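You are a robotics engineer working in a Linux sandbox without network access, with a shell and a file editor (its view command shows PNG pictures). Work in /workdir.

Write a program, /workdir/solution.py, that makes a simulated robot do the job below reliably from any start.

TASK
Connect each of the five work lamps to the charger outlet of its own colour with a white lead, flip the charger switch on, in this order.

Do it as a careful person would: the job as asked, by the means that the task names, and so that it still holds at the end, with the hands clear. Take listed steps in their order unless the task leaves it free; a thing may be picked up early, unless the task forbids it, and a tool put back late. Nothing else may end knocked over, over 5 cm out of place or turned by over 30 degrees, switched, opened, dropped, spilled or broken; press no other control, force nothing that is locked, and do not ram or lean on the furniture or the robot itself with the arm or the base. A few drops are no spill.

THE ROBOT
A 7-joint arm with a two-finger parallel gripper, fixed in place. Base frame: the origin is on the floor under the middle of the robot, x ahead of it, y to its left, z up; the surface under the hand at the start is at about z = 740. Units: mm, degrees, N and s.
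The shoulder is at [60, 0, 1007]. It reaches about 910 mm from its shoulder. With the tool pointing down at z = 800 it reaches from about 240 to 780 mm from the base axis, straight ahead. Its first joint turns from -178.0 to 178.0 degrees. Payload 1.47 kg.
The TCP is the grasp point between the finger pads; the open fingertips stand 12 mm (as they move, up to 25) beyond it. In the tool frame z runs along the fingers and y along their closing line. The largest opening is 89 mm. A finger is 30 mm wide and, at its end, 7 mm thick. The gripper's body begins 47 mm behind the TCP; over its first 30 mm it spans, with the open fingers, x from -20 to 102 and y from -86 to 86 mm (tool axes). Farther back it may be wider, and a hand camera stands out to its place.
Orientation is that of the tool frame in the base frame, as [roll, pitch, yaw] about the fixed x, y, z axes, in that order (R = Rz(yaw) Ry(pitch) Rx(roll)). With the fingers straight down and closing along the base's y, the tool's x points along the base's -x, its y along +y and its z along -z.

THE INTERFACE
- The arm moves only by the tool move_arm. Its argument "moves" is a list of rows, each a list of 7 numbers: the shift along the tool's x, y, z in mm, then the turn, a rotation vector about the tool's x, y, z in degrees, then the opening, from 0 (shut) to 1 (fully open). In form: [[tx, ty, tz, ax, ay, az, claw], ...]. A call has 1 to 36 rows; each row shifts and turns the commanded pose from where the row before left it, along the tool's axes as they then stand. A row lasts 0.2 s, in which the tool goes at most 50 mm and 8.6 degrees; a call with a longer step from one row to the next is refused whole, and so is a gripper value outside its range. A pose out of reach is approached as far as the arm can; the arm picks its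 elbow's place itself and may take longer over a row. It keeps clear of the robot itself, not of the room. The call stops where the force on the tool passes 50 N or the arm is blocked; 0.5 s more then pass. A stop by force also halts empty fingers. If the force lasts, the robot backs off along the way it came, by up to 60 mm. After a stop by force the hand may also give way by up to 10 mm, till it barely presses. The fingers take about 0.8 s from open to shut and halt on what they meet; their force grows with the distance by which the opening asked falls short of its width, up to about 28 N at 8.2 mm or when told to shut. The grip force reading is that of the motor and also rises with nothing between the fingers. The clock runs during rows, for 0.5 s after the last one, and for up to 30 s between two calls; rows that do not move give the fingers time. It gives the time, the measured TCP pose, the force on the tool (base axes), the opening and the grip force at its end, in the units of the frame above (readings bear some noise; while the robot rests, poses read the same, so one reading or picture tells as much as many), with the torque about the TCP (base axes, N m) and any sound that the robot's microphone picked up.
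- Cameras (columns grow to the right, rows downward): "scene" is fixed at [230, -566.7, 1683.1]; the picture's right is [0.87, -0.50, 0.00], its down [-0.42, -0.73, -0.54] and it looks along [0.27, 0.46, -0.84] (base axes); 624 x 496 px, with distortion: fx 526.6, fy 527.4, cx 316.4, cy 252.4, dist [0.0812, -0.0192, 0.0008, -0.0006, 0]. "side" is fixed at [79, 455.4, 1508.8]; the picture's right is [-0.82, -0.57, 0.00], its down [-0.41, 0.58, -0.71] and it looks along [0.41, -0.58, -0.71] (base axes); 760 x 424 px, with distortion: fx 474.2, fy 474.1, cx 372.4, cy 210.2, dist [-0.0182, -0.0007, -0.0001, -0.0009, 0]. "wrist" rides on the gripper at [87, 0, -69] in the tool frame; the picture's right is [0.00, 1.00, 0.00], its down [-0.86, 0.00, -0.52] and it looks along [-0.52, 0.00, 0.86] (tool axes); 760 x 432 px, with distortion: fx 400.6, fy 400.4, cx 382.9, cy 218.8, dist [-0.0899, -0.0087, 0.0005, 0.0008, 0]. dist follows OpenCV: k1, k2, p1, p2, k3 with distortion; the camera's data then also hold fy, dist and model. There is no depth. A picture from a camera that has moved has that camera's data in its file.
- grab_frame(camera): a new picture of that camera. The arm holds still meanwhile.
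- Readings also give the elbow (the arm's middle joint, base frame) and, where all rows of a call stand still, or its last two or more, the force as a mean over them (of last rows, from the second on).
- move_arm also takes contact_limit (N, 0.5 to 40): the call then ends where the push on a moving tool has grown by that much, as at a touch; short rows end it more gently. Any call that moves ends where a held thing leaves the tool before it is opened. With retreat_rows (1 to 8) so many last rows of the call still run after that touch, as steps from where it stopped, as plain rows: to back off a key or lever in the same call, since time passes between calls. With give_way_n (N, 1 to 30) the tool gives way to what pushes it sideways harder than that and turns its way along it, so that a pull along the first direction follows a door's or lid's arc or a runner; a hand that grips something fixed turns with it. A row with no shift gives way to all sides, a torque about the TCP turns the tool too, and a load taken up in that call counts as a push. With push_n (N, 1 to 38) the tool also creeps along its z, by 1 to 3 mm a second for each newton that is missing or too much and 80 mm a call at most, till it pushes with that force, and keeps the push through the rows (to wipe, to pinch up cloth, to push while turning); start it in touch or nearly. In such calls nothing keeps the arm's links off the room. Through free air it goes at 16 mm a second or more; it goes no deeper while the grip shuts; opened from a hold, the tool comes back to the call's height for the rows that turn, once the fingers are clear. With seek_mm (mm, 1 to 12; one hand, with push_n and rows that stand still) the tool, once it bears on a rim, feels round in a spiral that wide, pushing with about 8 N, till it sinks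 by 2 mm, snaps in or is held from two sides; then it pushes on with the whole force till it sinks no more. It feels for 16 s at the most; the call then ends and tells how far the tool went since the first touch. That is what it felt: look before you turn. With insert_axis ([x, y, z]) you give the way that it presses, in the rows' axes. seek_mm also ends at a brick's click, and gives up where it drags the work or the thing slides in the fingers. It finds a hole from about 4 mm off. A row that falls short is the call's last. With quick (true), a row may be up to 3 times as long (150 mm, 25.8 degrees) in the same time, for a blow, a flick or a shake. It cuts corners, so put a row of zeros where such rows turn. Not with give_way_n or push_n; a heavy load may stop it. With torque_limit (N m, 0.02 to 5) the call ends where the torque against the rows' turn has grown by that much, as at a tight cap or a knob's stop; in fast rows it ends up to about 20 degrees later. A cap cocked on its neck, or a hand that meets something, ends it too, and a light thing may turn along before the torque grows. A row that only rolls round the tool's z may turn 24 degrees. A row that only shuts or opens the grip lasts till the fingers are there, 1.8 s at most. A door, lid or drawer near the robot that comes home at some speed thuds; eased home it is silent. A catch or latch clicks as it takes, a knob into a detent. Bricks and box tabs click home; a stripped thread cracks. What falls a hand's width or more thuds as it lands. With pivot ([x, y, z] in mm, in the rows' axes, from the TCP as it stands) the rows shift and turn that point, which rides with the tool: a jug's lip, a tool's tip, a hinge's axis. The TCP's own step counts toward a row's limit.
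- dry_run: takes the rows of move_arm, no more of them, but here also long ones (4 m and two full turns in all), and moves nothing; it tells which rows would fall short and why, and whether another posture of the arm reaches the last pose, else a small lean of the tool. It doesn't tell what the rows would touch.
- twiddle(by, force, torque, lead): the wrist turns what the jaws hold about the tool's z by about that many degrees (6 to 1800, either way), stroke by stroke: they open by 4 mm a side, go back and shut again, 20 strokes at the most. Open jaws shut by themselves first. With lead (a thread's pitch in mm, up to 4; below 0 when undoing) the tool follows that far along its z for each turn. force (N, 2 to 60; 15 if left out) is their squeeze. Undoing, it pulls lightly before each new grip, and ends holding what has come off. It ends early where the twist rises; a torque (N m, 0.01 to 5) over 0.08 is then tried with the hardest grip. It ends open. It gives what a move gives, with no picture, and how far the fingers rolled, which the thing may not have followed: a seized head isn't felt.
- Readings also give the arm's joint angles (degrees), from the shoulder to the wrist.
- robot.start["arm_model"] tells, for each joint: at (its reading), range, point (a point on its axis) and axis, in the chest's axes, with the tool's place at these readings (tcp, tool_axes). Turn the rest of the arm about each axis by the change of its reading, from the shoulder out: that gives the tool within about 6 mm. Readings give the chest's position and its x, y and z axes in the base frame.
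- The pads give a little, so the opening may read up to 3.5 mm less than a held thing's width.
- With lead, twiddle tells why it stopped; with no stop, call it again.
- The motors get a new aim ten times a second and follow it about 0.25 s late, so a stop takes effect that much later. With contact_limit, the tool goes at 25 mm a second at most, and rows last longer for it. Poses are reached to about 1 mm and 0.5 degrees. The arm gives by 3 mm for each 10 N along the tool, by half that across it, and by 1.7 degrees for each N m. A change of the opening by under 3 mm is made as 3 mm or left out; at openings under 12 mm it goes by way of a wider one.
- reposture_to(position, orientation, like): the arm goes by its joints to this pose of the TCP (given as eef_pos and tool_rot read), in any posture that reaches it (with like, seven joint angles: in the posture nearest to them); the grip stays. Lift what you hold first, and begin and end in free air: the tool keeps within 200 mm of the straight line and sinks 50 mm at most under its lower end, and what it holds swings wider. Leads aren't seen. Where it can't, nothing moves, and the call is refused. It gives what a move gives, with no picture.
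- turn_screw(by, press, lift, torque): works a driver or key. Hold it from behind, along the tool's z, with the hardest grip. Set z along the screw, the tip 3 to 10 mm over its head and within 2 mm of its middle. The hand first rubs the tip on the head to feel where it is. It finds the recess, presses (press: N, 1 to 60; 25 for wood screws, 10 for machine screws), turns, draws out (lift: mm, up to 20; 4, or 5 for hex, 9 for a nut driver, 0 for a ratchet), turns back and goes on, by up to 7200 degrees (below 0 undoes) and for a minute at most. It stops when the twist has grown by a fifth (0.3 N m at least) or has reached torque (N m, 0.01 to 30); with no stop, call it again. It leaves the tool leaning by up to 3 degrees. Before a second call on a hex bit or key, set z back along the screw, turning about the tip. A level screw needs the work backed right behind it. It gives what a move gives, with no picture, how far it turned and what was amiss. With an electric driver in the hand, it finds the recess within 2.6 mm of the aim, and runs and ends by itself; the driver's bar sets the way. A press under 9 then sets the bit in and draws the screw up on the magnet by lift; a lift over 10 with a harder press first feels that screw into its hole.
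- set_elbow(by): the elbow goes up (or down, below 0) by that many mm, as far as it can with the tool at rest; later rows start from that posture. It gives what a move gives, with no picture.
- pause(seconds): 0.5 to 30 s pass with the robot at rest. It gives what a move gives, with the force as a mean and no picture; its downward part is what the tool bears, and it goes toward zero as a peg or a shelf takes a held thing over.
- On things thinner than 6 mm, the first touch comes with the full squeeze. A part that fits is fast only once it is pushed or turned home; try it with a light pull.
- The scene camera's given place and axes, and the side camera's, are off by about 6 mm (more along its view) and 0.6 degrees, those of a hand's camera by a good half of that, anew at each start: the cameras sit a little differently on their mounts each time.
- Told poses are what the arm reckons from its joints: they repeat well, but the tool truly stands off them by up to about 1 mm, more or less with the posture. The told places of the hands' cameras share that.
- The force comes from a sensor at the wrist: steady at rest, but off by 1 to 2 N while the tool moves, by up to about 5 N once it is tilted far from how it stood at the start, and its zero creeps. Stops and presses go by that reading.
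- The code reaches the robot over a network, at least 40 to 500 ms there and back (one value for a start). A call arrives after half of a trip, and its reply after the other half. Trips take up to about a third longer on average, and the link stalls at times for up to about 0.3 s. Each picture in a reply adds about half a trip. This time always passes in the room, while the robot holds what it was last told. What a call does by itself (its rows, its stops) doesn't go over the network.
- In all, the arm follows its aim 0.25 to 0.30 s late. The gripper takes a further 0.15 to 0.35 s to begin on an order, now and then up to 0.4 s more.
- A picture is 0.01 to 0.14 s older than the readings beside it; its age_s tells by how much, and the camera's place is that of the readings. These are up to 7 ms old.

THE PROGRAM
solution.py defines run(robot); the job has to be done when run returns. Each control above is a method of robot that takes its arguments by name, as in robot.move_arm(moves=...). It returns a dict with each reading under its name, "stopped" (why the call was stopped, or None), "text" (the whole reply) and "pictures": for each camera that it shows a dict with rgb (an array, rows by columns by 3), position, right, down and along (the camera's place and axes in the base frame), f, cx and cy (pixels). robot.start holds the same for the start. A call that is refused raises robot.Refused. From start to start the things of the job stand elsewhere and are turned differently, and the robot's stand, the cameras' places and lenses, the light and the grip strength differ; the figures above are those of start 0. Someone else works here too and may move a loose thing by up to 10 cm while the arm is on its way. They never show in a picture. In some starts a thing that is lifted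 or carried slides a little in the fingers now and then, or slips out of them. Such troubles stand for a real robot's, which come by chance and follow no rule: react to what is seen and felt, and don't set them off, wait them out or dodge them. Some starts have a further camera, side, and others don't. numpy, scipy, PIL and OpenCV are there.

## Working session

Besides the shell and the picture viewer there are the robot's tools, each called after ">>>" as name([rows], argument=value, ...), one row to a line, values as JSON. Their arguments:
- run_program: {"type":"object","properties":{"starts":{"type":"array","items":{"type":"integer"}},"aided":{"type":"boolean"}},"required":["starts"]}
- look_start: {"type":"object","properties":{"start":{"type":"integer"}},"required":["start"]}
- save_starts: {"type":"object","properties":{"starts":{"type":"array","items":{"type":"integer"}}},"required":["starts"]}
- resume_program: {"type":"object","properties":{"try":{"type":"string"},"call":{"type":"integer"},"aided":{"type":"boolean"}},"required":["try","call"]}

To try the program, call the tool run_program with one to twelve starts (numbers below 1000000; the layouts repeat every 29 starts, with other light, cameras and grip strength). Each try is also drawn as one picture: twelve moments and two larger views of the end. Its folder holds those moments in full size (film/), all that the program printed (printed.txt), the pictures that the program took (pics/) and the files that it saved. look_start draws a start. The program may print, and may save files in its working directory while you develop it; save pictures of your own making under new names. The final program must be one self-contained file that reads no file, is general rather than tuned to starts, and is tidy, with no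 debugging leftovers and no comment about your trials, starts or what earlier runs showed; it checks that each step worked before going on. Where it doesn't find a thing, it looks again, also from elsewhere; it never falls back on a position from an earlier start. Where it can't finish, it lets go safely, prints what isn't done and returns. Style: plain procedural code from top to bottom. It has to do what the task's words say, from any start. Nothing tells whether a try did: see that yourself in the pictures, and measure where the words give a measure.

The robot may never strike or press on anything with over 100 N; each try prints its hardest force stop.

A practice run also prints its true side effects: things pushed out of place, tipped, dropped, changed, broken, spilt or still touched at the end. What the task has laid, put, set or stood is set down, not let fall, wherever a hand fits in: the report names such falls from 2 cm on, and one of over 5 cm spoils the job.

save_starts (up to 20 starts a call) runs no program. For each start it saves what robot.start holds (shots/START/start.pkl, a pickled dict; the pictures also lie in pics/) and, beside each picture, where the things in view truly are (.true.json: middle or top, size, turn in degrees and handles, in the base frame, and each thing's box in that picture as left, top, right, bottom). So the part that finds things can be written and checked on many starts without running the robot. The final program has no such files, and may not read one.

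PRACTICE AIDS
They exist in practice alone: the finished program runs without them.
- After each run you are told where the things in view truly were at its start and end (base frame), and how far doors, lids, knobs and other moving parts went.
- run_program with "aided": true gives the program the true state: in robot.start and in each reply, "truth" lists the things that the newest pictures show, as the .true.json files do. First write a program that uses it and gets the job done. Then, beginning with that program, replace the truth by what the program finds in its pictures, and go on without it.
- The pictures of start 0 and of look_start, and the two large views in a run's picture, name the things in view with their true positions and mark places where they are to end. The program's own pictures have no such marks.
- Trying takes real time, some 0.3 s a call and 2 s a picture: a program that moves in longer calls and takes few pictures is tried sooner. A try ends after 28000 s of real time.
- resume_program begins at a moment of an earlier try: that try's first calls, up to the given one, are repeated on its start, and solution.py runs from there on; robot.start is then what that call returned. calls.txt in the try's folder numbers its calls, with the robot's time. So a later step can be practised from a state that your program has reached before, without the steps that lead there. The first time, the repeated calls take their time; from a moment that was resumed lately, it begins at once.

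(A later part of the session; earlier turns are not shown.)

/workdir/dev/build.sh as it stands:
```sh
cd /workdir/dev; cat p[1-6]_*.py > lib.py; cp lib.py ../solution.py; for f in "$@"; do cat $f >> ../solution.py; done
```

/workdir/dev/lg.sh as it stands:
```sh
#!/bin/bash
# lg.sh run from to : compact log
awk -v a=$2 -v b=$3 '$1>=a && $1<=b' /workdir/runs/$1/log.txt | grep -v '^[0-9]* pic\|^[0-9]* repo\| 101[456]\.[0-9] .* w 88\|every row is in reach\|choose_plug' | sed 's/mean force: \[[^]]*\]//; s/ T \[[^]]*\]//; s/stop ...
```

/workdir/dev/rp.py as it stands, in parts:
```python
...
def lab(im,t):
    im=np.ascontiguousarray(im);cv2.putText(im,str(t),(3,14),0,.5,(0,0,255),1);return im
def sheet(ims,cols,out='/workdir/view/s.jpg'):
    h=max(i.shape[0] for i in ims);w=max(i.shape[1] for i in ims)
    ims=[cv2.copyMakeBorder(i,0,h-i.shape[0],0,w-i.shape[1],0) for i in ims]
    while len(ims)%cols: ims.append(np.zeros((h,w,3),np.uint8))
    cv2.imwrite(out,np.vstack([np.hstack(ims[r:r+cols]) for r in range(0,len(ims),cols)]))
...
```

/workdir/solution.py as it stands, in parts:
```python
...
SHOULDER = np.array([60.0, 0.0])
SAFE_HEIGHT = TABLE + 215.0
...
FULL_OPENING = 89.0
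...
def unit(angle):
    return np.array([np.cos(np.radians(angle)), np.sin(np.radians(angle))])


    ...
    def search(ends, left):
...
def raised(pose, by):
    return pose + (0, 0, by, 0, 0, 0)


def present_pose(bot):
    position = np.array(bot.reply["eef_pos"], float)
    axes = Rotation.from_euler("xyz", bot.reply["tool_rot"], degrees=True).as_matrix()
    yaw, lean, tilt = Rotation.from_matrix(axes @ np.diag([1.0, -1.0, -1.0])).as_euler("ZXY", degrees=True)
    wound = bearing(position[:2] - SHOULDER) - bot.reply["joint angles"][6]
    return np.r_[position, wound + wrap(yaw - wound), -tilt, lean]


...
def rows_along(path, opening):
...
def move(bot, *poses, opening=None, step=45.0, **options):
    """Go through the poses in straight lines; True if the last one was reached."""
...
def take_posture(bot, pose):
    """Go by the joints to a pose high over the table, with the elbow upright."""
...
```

View /workdir/view/s.jpg

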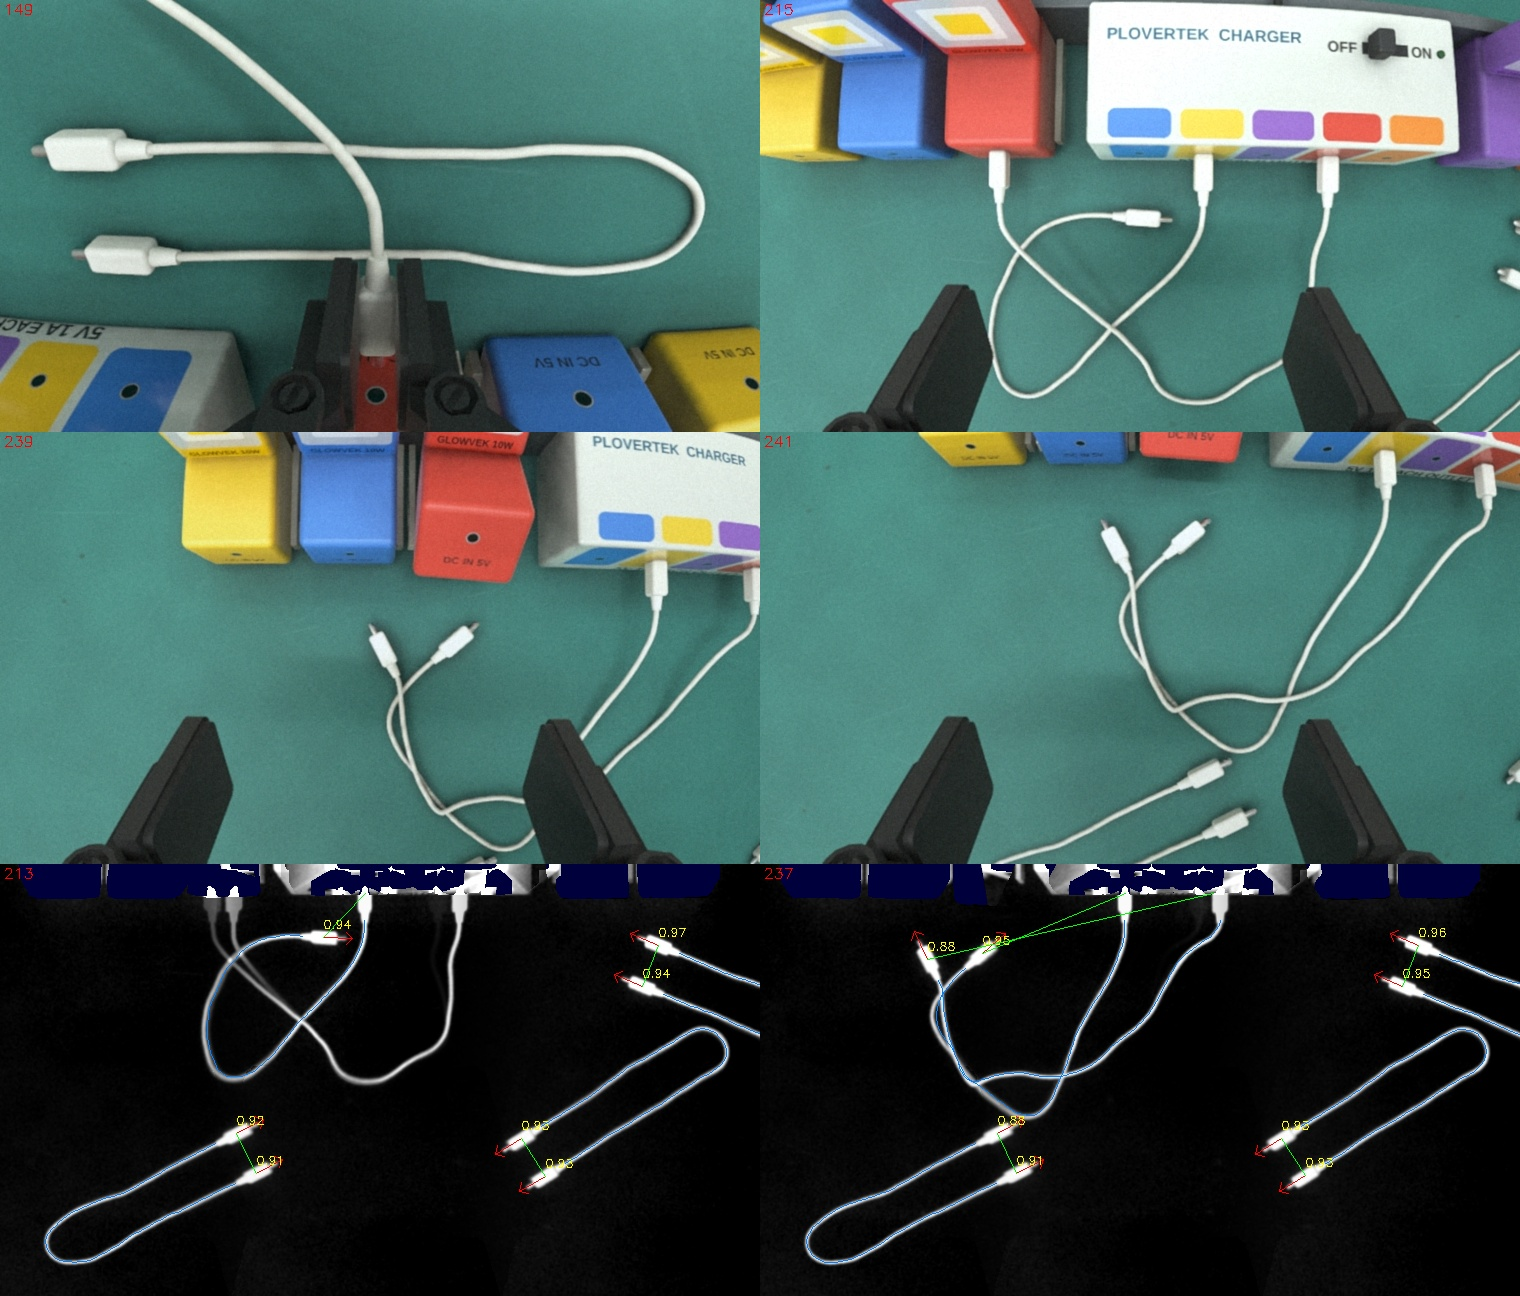

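```bash
cd /workdir
cat > dev/x3.py <<'E'

def run(robot):
    start = robot.start
    bot = SimpleNamespace(robot=robot, reply=start, opening=FULL_OPENING)
    bot.aim = present_pose(bot)
    import re
    for sign in (1, -1):
        for r in (250, 330, 420, 500, 570, 630, 680):
            az = 20 * sign
            at = SHOULDER + r * unit(az)
            top = np.r_[at, SAFE_HEIGHT, az + sign * 170, 0, 0]
            take_posture(bot, top)
            out = []
            for z in (955, 831, 790, 766):
                poses = [bot.aim, raised(top, z - top[2])]
                poses += [poses[1] + (0, 0, 0, sign * 5 * k, 0, 0) for k in range(1, 30)]
                t = robot.dry_run(moves=rows_along(poses, 30))["text"]
                m = re.search(r"row[s]? (\d+)", t)
                out.append((z, (int(m.group(1)) - 2) * 5 - 5 if m and 'fall short' in t else '>140'))
            print(sign, r, out, t[:150] if r == 500 else '')
    for r, over in ((420, 70), (500, 55), (600, 35)):
        at = SHOULDER + r * unit(20)
        top = np.r_[at, SAFE_HEIGHT, 190, 0, 0]
        take_posture(bot, top)
        t0 = bot.reply['t']
        ok = move(bot, np.r_[at, 880, 190, 0, 0], np.r_[at, 880, 195 + over, 0, 0])
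        print(r, over, ok, np.round(present_pose(bot), 1), bot.reply['joint angles'], bot.reply['elbow'], round(bot.reply['t'] - t0, 1))
        ok = move(bot, np.r_[at, 830, 195 + over, 0, 0])
        print(r, over, ok, np.round(present_pose(bot), 1), bot.reply['joint angles'], bot.reply['elbow'], round(bot.reply['t'] - t0, 1))
        ok = move(bot, np.r_[at, 830, 190, 0, 0], np.r_[620, 280, 830, 180, 0, 0])
        print(r, over, ok, np.round(present_pose(bot), 1), bot.reply['joint angles'], bot.reply['elbow'], round(bot.reply['t'] - t0, 1))
E
cp solution.py dev/old/solution_v2.py; bash dev/build.sh x3.py
```

```text
(no output)
```

>>> run_program(starts=[0])

```text
start 0: the program ran to its end; ended at 80 s after 86 calls; force stops 0; side effects: none; picture: runs/015_start0/film.png
truly, at the start (base frame, mm): charging lead middle [438.0, 249.0, 742.0]; charging plug middle [464.0, 123.0, 746.0], turned -84.0 degrees; charging plug middle [505.0, 139.0, 746.0], turned -56.0 degrees; charging lead middle [640.0, 249.0, 742.0]; charging plug middle [589.0, 141.0, 746.0], turned 12.0 degrees; charging plug middle [627.0, 118.0, 746.0], turned 74.0 degrees; charging lead middle [543.0, -87.0, 742.0]; charging plug middle [580.0, 36.0, 746.0], turned -108.0 degrees; charging plug middle [619.0, 16.0, 746.0], turned -127.0 degrees; charging lead middle [555.0, -328.0, 742.0]; charging plug middle [573.0, -232.0, 746.0], turned -163.0 degrees; charging plug middle [615.0, -217.0, 746.0], turned 57.0 degrees; charging lead middle [567.0, -473.0, 742.0]; charging plug middle [561.0, -344.0, 746.0], turned -172.0 degrees; charging plug middle [605.0, -350.0, 746.0], turned -107.0 degrees; charger switch middle [739.0, -176.0, 818.0], slid to 0.0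 (shut 0.0, open 14.0)
truly, at the end (base frame, mm): charging lead middle [438.0, 249.0, 742.0]; charging plug middle [464.0, 123.0, 746.0], turned -84.0 degrees; charging plug middle [505.0, 139.0, 746.0], turned -56.0 degrees; charging lead middle [640.0, 249.0, 742.0]; charging plug middle [589.0, 141.0, 746.0], turned 12.0 degrees; charging plug middle [627.0, 118.0, 746.0], turned 74.0 degrees; charging lead middle [543.0, -87.0, 742.0]; charging plug middle [580.0, 36.0, 746.0], turned -108.0 degrees; charging plug middle [619.0, 16.0, 746.0], turned -127.0 degrees; charging lead middle [555.0, -328.0, 742.0]; charging plug middle [573.0, -232.0, 746.0], turned -163.0 degrees; charging plug middle [615.0, -217.0, 746.0], turned 57.0 degrees; charging lead middle [567.0, -473.0, 742.0]; charging plug middle [561.0, -344.0, 746.0], turned -172.0 degrees; charging plug middle [605.0, -350.0, 746.0], turned -107.0 degrees; charger switch middle [739.0, -176.0, 818.0], slid to 0.0 (shut 0.0, open 14.0)
truly, parts that move: charger switch slides from 0 (shut) to 14 (open) mm: 0 at the start, 0 to 0 on the way, 0 at the end
1 250 [(955, 80), (831, 60), (790, 55), (766, 55)] 
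1 330 [(955, 70), (831, 60), (790, 55), (766, 55)] 
1 420 [(955, 60), (831, 55), (790, 50), (766, 50)] 
1 500 [(955, 50), (831, 50), (790, 45), (766, 45)] would fall short: row 12, 13, 14, 15, 16, 17, 18, 19, 20, 21, 22, 23, 24, 25, 26, 27, 28, 29, 30 (row 12: joint 7 at its end (1 is at the shoulder); s
1 570 [(955, 40), (831, 40), (790, 40), (766, 40)] 
1 630 [(955, 30), (831, 35), (790, 35), (766, 35)] 
1 680 [(955, 20), (831, 25), (790, 30), (766, 30)] 
-1 250 [(955, 80), (831, 45), (790, -10), (766, -10)] 
-1 330 [(955, 70), (831, 60), (790, 55), (766, 55)] 
-1 420 [(955, 60), (831, 55), (790, 50), (766, 50)] 
-1 500 [(955, 50), (831, 50), (790, 45), (766, 45)] would fall short: row 12, 13, 14, 15, 16, 17, 18, 19, 20, 21, 22, 23, 24, 25, 26, 27, 28, 29, 30 (row 12: joint 7 at its end (1 is at the shoulder); s
-1 570 [(955, 40), (831, 40), (790, 40), (766, 40)] 
-1 630 [(955, 30), (831, 35), (790, 35), (766, 35)] 
-1 680 [(955, 20), (831, 25), (790, 30), (766, 30)] 
420 70 False [454.9 143.7 880.1 250.   -0.    0. ] [133.3, -111.8, -59.7, 127.4, -90.7, 126.7, -175.5] [286.1, -174.1, 923.1] 4.7
420 70 False [ 4.548e+02  1.439e+02  8.799e+02  2.499e+02  2.000e-01 -0.000e+00] [133.4, -111.6, -59.8, 127.3, -90.7, 126.7, -175.3] [287.1, -174.1, 923.9] 5.5
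420 70 True [ 6.195e+02  2.799e+02  8.302e+02  1.800e+02 -1.000e-01 -3.000e-01] [160.9, -90.4, -78.9, 80.8, -92.1, 100.6, -118.5] [354.0, -47.0, 1015.0] 9.1
500 55 False [ 5.293e+02  1.713e+02  8.799e+02  2.427e+02 -0.000e+00  1.000e-01] [-43.1, 94.7, 110.5, 111.2, -87.0, 110.7, -175.0] [307.9, -165.0, 1001.0] 3.6
500 55 False [ 5.293e+02  1.713e+02  8.782e+02  2.432e+02 -0.000e+00  1.000e-01] [-41.7, 98.6, 112.9, 111.3, -90.1, 114.4, -175.4] [311.0, -159.0, 983.1] 5.2
500 55 True [ 6.199e+02  2.795e+02  8.292e+02  1.801e+02  1.000e-01 -1.000e-01] [-18.2, 93.5, 104.6, 80.4, -95.9, 103.7, -118.9] [355.1, -43.0, 1002.0] 8.2
600 35 True [6.234e+02 2.059e+02 8.799e+02 2.299e+02 1.000e-01 0.000e+00] [-30.5, 68.6, 86.3, 86.3, -68.4, 88.1, -175.3] [322.9, -93.9, 1111.1] 3.2
600 35 True [6.240e+02 2.055e+02 8.298e+02 2.299e+02 1.000e-01 0.000e+00] [-30.7, 71.4, 82.2, 88.8, -71.0, 83.1, -174.4] [327.0, -98.2, 1094.1] 5.2
600 35 True [6.200e+02 2.803e+02 8.296e+02 1.801e+02 3.000e-01 0.000e+00] [-18.5, 70.4, 78.2, 80.7, -68.3, 82.4, -121.5] [341.0, -40.2, 1094.9] 7.7
```

```bash
cd /workdir; grep "^224 move" runs/014_start21/log.txt | cut -c1-400; for s in 21 1 3 15 6 26; do echo == $s; grep "plug_is_free\|find_hold\|plug_in\|can_reach\|find_again.*None\|take -> 0\|find_hole.*None\|push_n" runs/014_start$s/log.txt | awk '{ if ($2=="plug_in") { if ($NF=="False") print buf " | " $0; buf="" } else if ($3=="True") buf=buf" free"; else buf=buf" "substr($0,1,60) }' | sed 's/  */ /g; s/plug_is_free False/COVERED/; s/find_hold -> //' | cut -c1-230; done; grep -c push_n runs/014*/log.txt runs/013*/log.txt
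```

```text
224 move 7  t486 [634.9 203.  945.1 -72.7   1.4  -0.3] F [9.6, -12.0, -14.4] T [-0.35, -0.51, 0.03] w 14.0 j3 0 j7 93 e 1239 
== 21
 free 68 move 5 {'push_n': 20} t160 [ 704.7 168.4 801.7 -178.6 69 move 5 {'push_n': 32} t177 [ 705.5 173.9 811.6 -179.4 | 74 plug_in [<551.3 107.3 h102.0 s0.92> [red lamp]] -> False
 free 215 [<681.2 121.7 h-78.6> 53.0] | 224 plug_in [<681.2 71.7 h-93.0 s0.94> [yellow lamp]] -> False
 239 COVERED 241 [<560.1 199.5 h28.1> 103.0] | 250 plug_in [<659.2 227.5 h25.5 s0.88> [red lamp]] -> False
 315 COVERED 315 [<564.8 159.3 h13.7> 43.0] | 324 plug_in [<599.4 182.2 h40.5 s0.83> [red lamp]] -> False
 339 COVERED 345 [<537.3 19.2 h159.4> 273.0] | 354 plug_in [<509.1 208.6 h58.5 s0.83> [red lamp]] -> False
 369 COVERED 371 [<542.4 35.6 h94.1> 93.0] | 380 plug_in [<544.1 127.0 h97.5 s0.85> [red lamp]] -> False
 395 COVERED 397 [<558.4 -20.6 h86.1> 83.0] | 406 plug_in [<584.2 57.8 h73.5 s0.65> [red lamp]] -> False
 421 COVERED 423 [<567.0 -72.2 h88.1> 73.0] | 432 plug_in [<579.2 -4.4 h87.0 s0.83> [red lamp]] -> False
 447 COVERED 447 [<589.5 -117.1 h67.8> 43.0] | 456 plug_in [<600.5 -75.8 h79.5 s0.81> [red lamp]] -> False
 500 COVERED 500 [<552.7 88.7 h26.1> 43.0] | 509 plug_in [<592.3 108.4 h25.5 s0.87> [yellow lamp]] -> False
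 free 542 [<423.7 0.2 h44.1> 43.0] | 551 plug_in [<457.8 25.7 h36.0 s0.91> [yellow lamp]] -> False
 free 566 [<397.9 -51.2 h65.1> 43.0] | 575 plug_in [<419.8 -13.7 h60.0 s0.92> [yellow lamp]] -> False
 free 591 [<400.3 -95.7 h79.4> 43.0] | 600 plug_in [<410.6 -54.4 h75.0 s0.93> [yellow lamp]] -> False
 free 616 [<405.3 -140.6 h89.0> 43.0] | 625 plug_in [<407.5 -97.7 h87.0 s0.93> [yellow lamp]] -> False
 702 COVERED 706 [<583.1 201.8 h-32.3> 183.0] | 715 plug_in [<546.9 42.1 h-126.0 s0.83> [blue lamp]] -> False
 730 COVERED 732 [<637.4 205.9 h-148.6> 113.0] | 741 plug_in [<564.9 124.4 h-123.0 s0.87> [blue lamp]] -> False
 756 COVERED 758 [<650.5 234.9 h-153.5> 113.0] | 767 plug_in [<560.8 166.5 h-139.5 s0.95> [blue lamp]] -> False
 782 COVERED 784 [<678.6 227.1 h50.7> 193.0] | 793 plug_in [<592.6 214.7 h-138.0 s0.82> [blue lamp]] -> False
 free 811 [<552.5 -1.2 h102.1> 73.0] | 820 plug_in [<524.8 62.1 h97.5 s0.90> [blue lamp]] -> False
== 1
 55 COVERED 57 [<588.8 -367.2 h68.0> 63.0] | 66 plug_in [<573.2 -308.0 h118.5 s0.73> [purple outlet]] -> False
 110 COVERED 112 [<577.7 -272.4 h52.5> 63.0] | 121 plug_in [<616.0 -222.4 h52.5 s0.83> [orange lamp]] -> False
 166 COVERED 166 [<554.6 -229.1 h52.0> 43.0] | 175 plug_in [<581.5 -194.9 h52.5 s0.78> [orange outlet]] -> False
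 306 COVERED 308 [<568.3 139.1 h18.0> 103.0] | 317 plug_in [<576.4 69.9 h-129.0 s0.95> [yellow lamp]] -> False
== 3
 free 57 [<638.3 114.1 h-46.9> 73.0] | 66 plug_in [<646.0 47.0 h-100.5 s0.95> [yellow lamp]] -> False
== 15
 263 COVERED 263 [<517.4 -290.0 h82.5> 43.0] | 272 plug_in [<522.1 -247.2 h82.5 s0.74> [orange lamp]] -> False
== 6
 free 87 [<610.2 -287.2 h54.7> 43.0] | 96 plug_in [<635.0 -249.1 h55.5 s0.96> [purple lamp]] -> False
 free 169 [<637.1 44.7 h-56.7> 43.0] | 175 plug_in [<650.1 4.1 h-76.5 s0.95> [yellow lamp]] -> False
 free 192 [<630.7 51.4 h-45.0> 53.0] | 201 plug_in [<650.2 4.0 h-76.5 s0.95> [yellow lamp]] -> False
== 26
 289 COVERED 291 [<499.1 -159.6 h84.7> 53.0] | 300 plug_in [<505.6 -104.6 h82.5 s0.89> [purple outlet]] -> False
 344 COVERED 344 [<435.0 -337.9 h100.5> 43.0] | 353 plug_in [<428.1 -295.5 h100.5 s0.96> [orange lamp]] -> False
runs/014_start1/log.txt:0
runs/014_start11/log.txt:0
runs/014_start13/log.txt:44
runs/014_start15/log.txt:0
runs/014_start21/log.txt:2
runs/014_start26/log.txt:0
runs/014_start3/log.txt:0
runs/014_start6/log.txt:0
runs/013_start1/log.txt:0
runs/013_start11/log.txt:2
runs/013_start15/log.txt:0
runs/013_start23/log.txt:3
runs/013_start3/log.txt:0
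runs/013_start4/log.txt:2
```

```bash
cd /workdir; cat > dev/t.py <<'E'
from rp import *
run='/workdir/runs/014_start21'
fs=sorted(glob.glob(run+'/map_*.png'))
ims=[lab(cv2.resize(cv2.imread(f)[:400,100:760],None,fx=.66,fy=.66,interpolation=cv2.INTER_AREA),f[-7:-4]) for f in fs if 300<int(f[-7:-4])<870]
sheet(ims,4)
E
cd dev; python t.py
```

```text
(no output)
```

View /workdir/view/s.jpg

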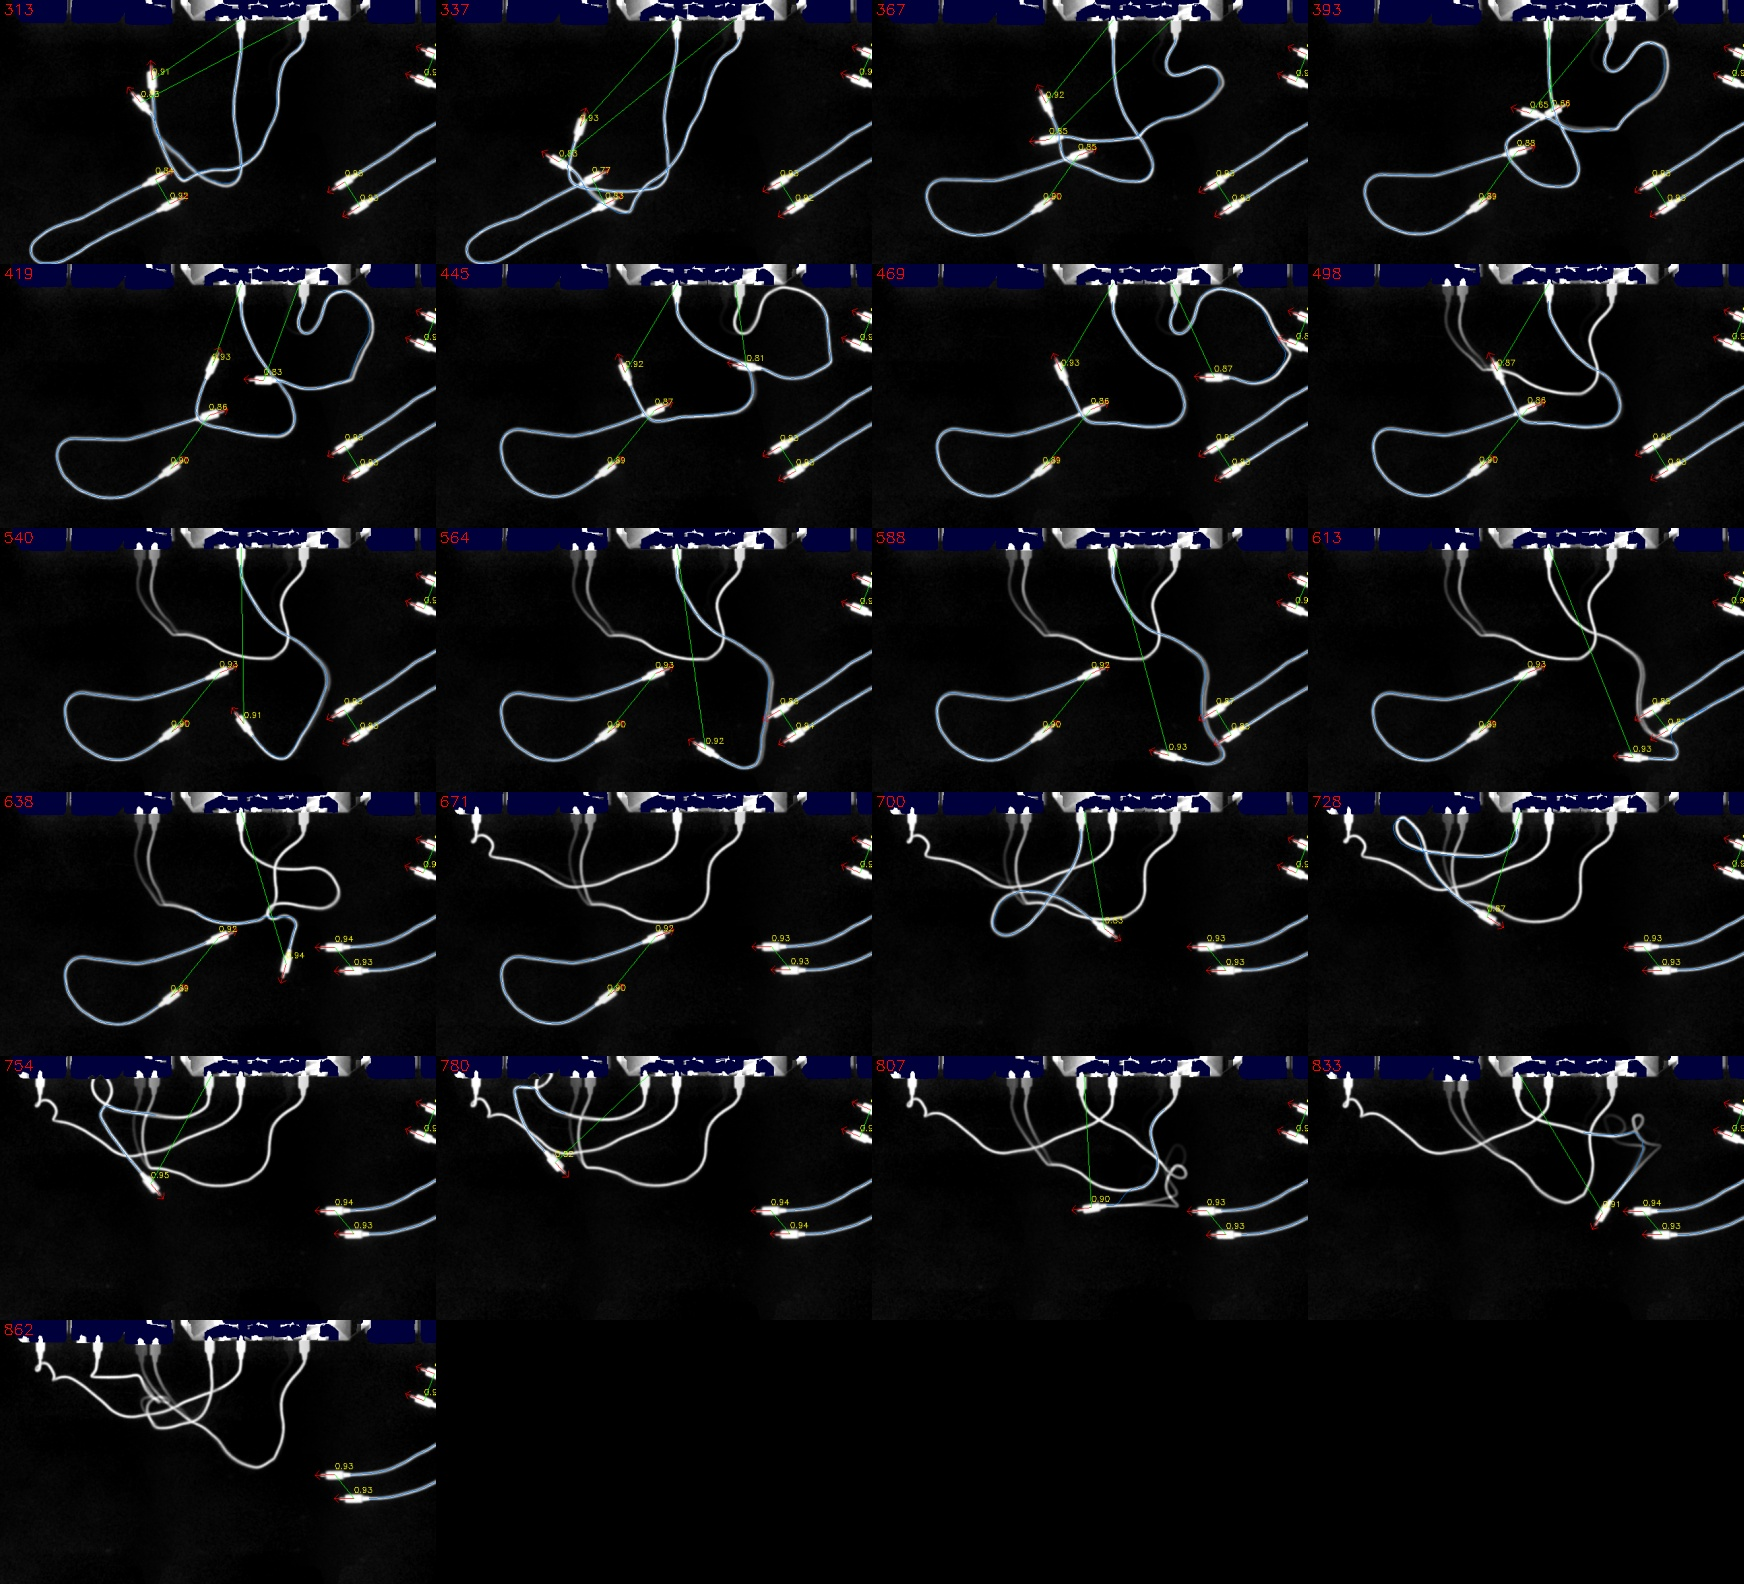

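```bash
cd /workdir; grep -o "stops so far: [^|]*" runs/014_start21/log.txt | uniq -c | head; grep -n "stops so far" runs/014_start21/log.txt | head -3 | cut -c1-500; grep "stopped in" runs/014_start21/log.txt | grep -v snap | cut -c1-260; bash dev/lg.sh 014_start6 167 175; head -3 runs/014_start21/calls.txt
```

```text
      1 stops so far: 1, the hardest at 61 N 
     15 stops so far: 1, the hardest at 61 N
      1 stops so far: 1, the hardest at 61 N 
     19 stops so far: 1, the hardest at 61 N
      1 stops so far: 1, the hardest at 61 N 
     18 stops so far: 1, the hardest at 61 N
      1 stops so far: 1, the hardest at 61 N 
     18 stops so far: 1, the hardest at 61 N
      1 stops so far: 1, the hardest at 61 N 
     20 stops so far: 1, the hardest at 61 N
1030:793 move 7  t1643 [563.5  12.6 906.4 -99.1  -0.9  -0.4] F [1.3, 0.6, 5.2] T [-0.16, 0.11, 0.0] w 15.2 j3 -34 j7 93 e 1284 stops so far: 1, the hardest at 61 N | stopped in row 7: the force on the tool passed its limit at 61 N (the readings are from after the stop); the commanded pose is now the measured one
1033:794 move 3  t1645 [562.6  13.9 952.  -99.2  -0.8  -0.8] F [-0.8, 0.8, -1.0] T [-0.1, -0.13, 0.0] w 15.2 j3 -34 j7 96 e 1290 stops so far: 1, the hardest at 61 N
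1034:795 repo 0  t1649 [ 577.1 -244.9 1015.6   -0.    31.1    0.3] F [-0.4, -0.3, -1.6] T [0.06, -0.19, 0.05] w 15.2 j3 -21 j7 -47 e 1299 stops so far: 1, the hardest at 61 N
67 move 8 {'contact_limit': 22} t147 [ 699.5  169.7  788.1 -180.     6.7    0. ] F [-3.9, -0.1, 0.4] T [-0.06, 0.01, 0.0] w 12.0 j3 -53 j7 175 e 1087 stopped in row 4: limit
68 move 5 {'push_n': 20} t160 [ 704.7  168.4  801.7 -178.6    9.    -2.6] F [-4.5, 0.3, -0.1] T [-0.05, -0.07, 0.01] w 12.0 j3 -49 j7 175 e 1081 mean force: [-9.18, -0.07, -0.18] | the tool went since the first touch: [5.1, -1.4, 13.5] | stopped in row 5: it s
221 move 15 {'contact_limit': 5} t480 [629.3 218.7 779.9 -72.4   0.2   0.2] F [0.8, -3.0, -0.8] T [0.05, -0.15, -0.05] w 2.9 j3 1 j7 94 e 1199 stopped in row 10: limit
790 move 21 {'contact_limit': 5} t1638 [ 560.9   -2.1  780.7 -102.2   -0.1    0.1] F [1.2, 2.0, -1.0] T [-0.04, -0.11, 0.06] w 2.0 j3 -30 j7 87 e 1251 stopped in row 20: limit
793 move 7  t1643 [563.5  12.6 906.4 -99.1  -0.9  -0.4] F [1.3, 0.6, 5.2] T [-0.16, 0.11, 0.0] w 15.2 j3 -34 j7 93 e 1284 stops so far: 1, the hardest at 61 N | stopped in row 7: the force on the tool passed its limit at 61 N (the readings are from after the s
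817 move 11 {'contact_limit': 5} t1688 [529.6 -24.9 780.7 -87.5  -0.2   0.5] F [1.5, 2.0, -0.7] T [-0.05, -0.18, 0.01] w 2.9 j3 -5 j7 82 e 1270 stops so far: 1, the hardest at 61 N | stopped in row 5: limit
167 find_leads -> [L([<650.1 4.1 h-76.5 s0.95>] ('yellow', 'outlet') c2 t256) L([<490.6 -112.9 h112.5 s0.96> <527.6 -94.4 h96.0 s0.92>] None c3 t170) L([<402.6 -328.4 h99.0 s0.95> <446.1 -321.4 h99.0 s0.96>] No
169 find_again [. <650.1 4.1 h-76.5 s0.95>] -> <650.1 3.1 h-78.0 s0.93>
169 plug_is_free True
169 find_hold -> [<637.1 44.7 h-56.7> 43.0]
171 move 4 t356 [637.2 44.1 829.6 123.3 0.1 -0.1] F [-0.4, -0.2, -0.4] w 30.0 j3 7 j7 -116 e 1236 
172 move 2 t358 [636.5 44.8 810.4 123.3 -0. -0.2] F [-0.5, -0.1, -0.3] w 15.2 j3 5 j7 -117 e 1230 
173 move 3 {'contact_limit': 4} t361 [636.1 44.8 765.2 123.3 -0. -0.1] F [-0.1, -0.3, 0.2] w 14.8 j3 4 j7 -116 e 1213 stopped in row 3: limit
173 take -> 0.0
174 move 2 t362 [636. 44.8 765.2 123.3 -0. -0.1] F [-0.5, -0.3, -0.2] w 22.0 j3 4 j7 -116 e 1214 
175 move 7 t365 [634.3 47.4 954.7 123.3 -0. -0.2] F [-0.4, -0.2, -0.7] w 22.0 j3 7 j7 -117 e 1262 
175 draw_out [<650.1 4.1 h-76.5 s0.95> .] -> None
175 plug_in [<650.1 4.1 h-76.5 s0.95> [yellow lamp]] -> False
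1 4.6 s reposture_to
2 4.9 s grab_frame
3 7.6 s move_arm
```

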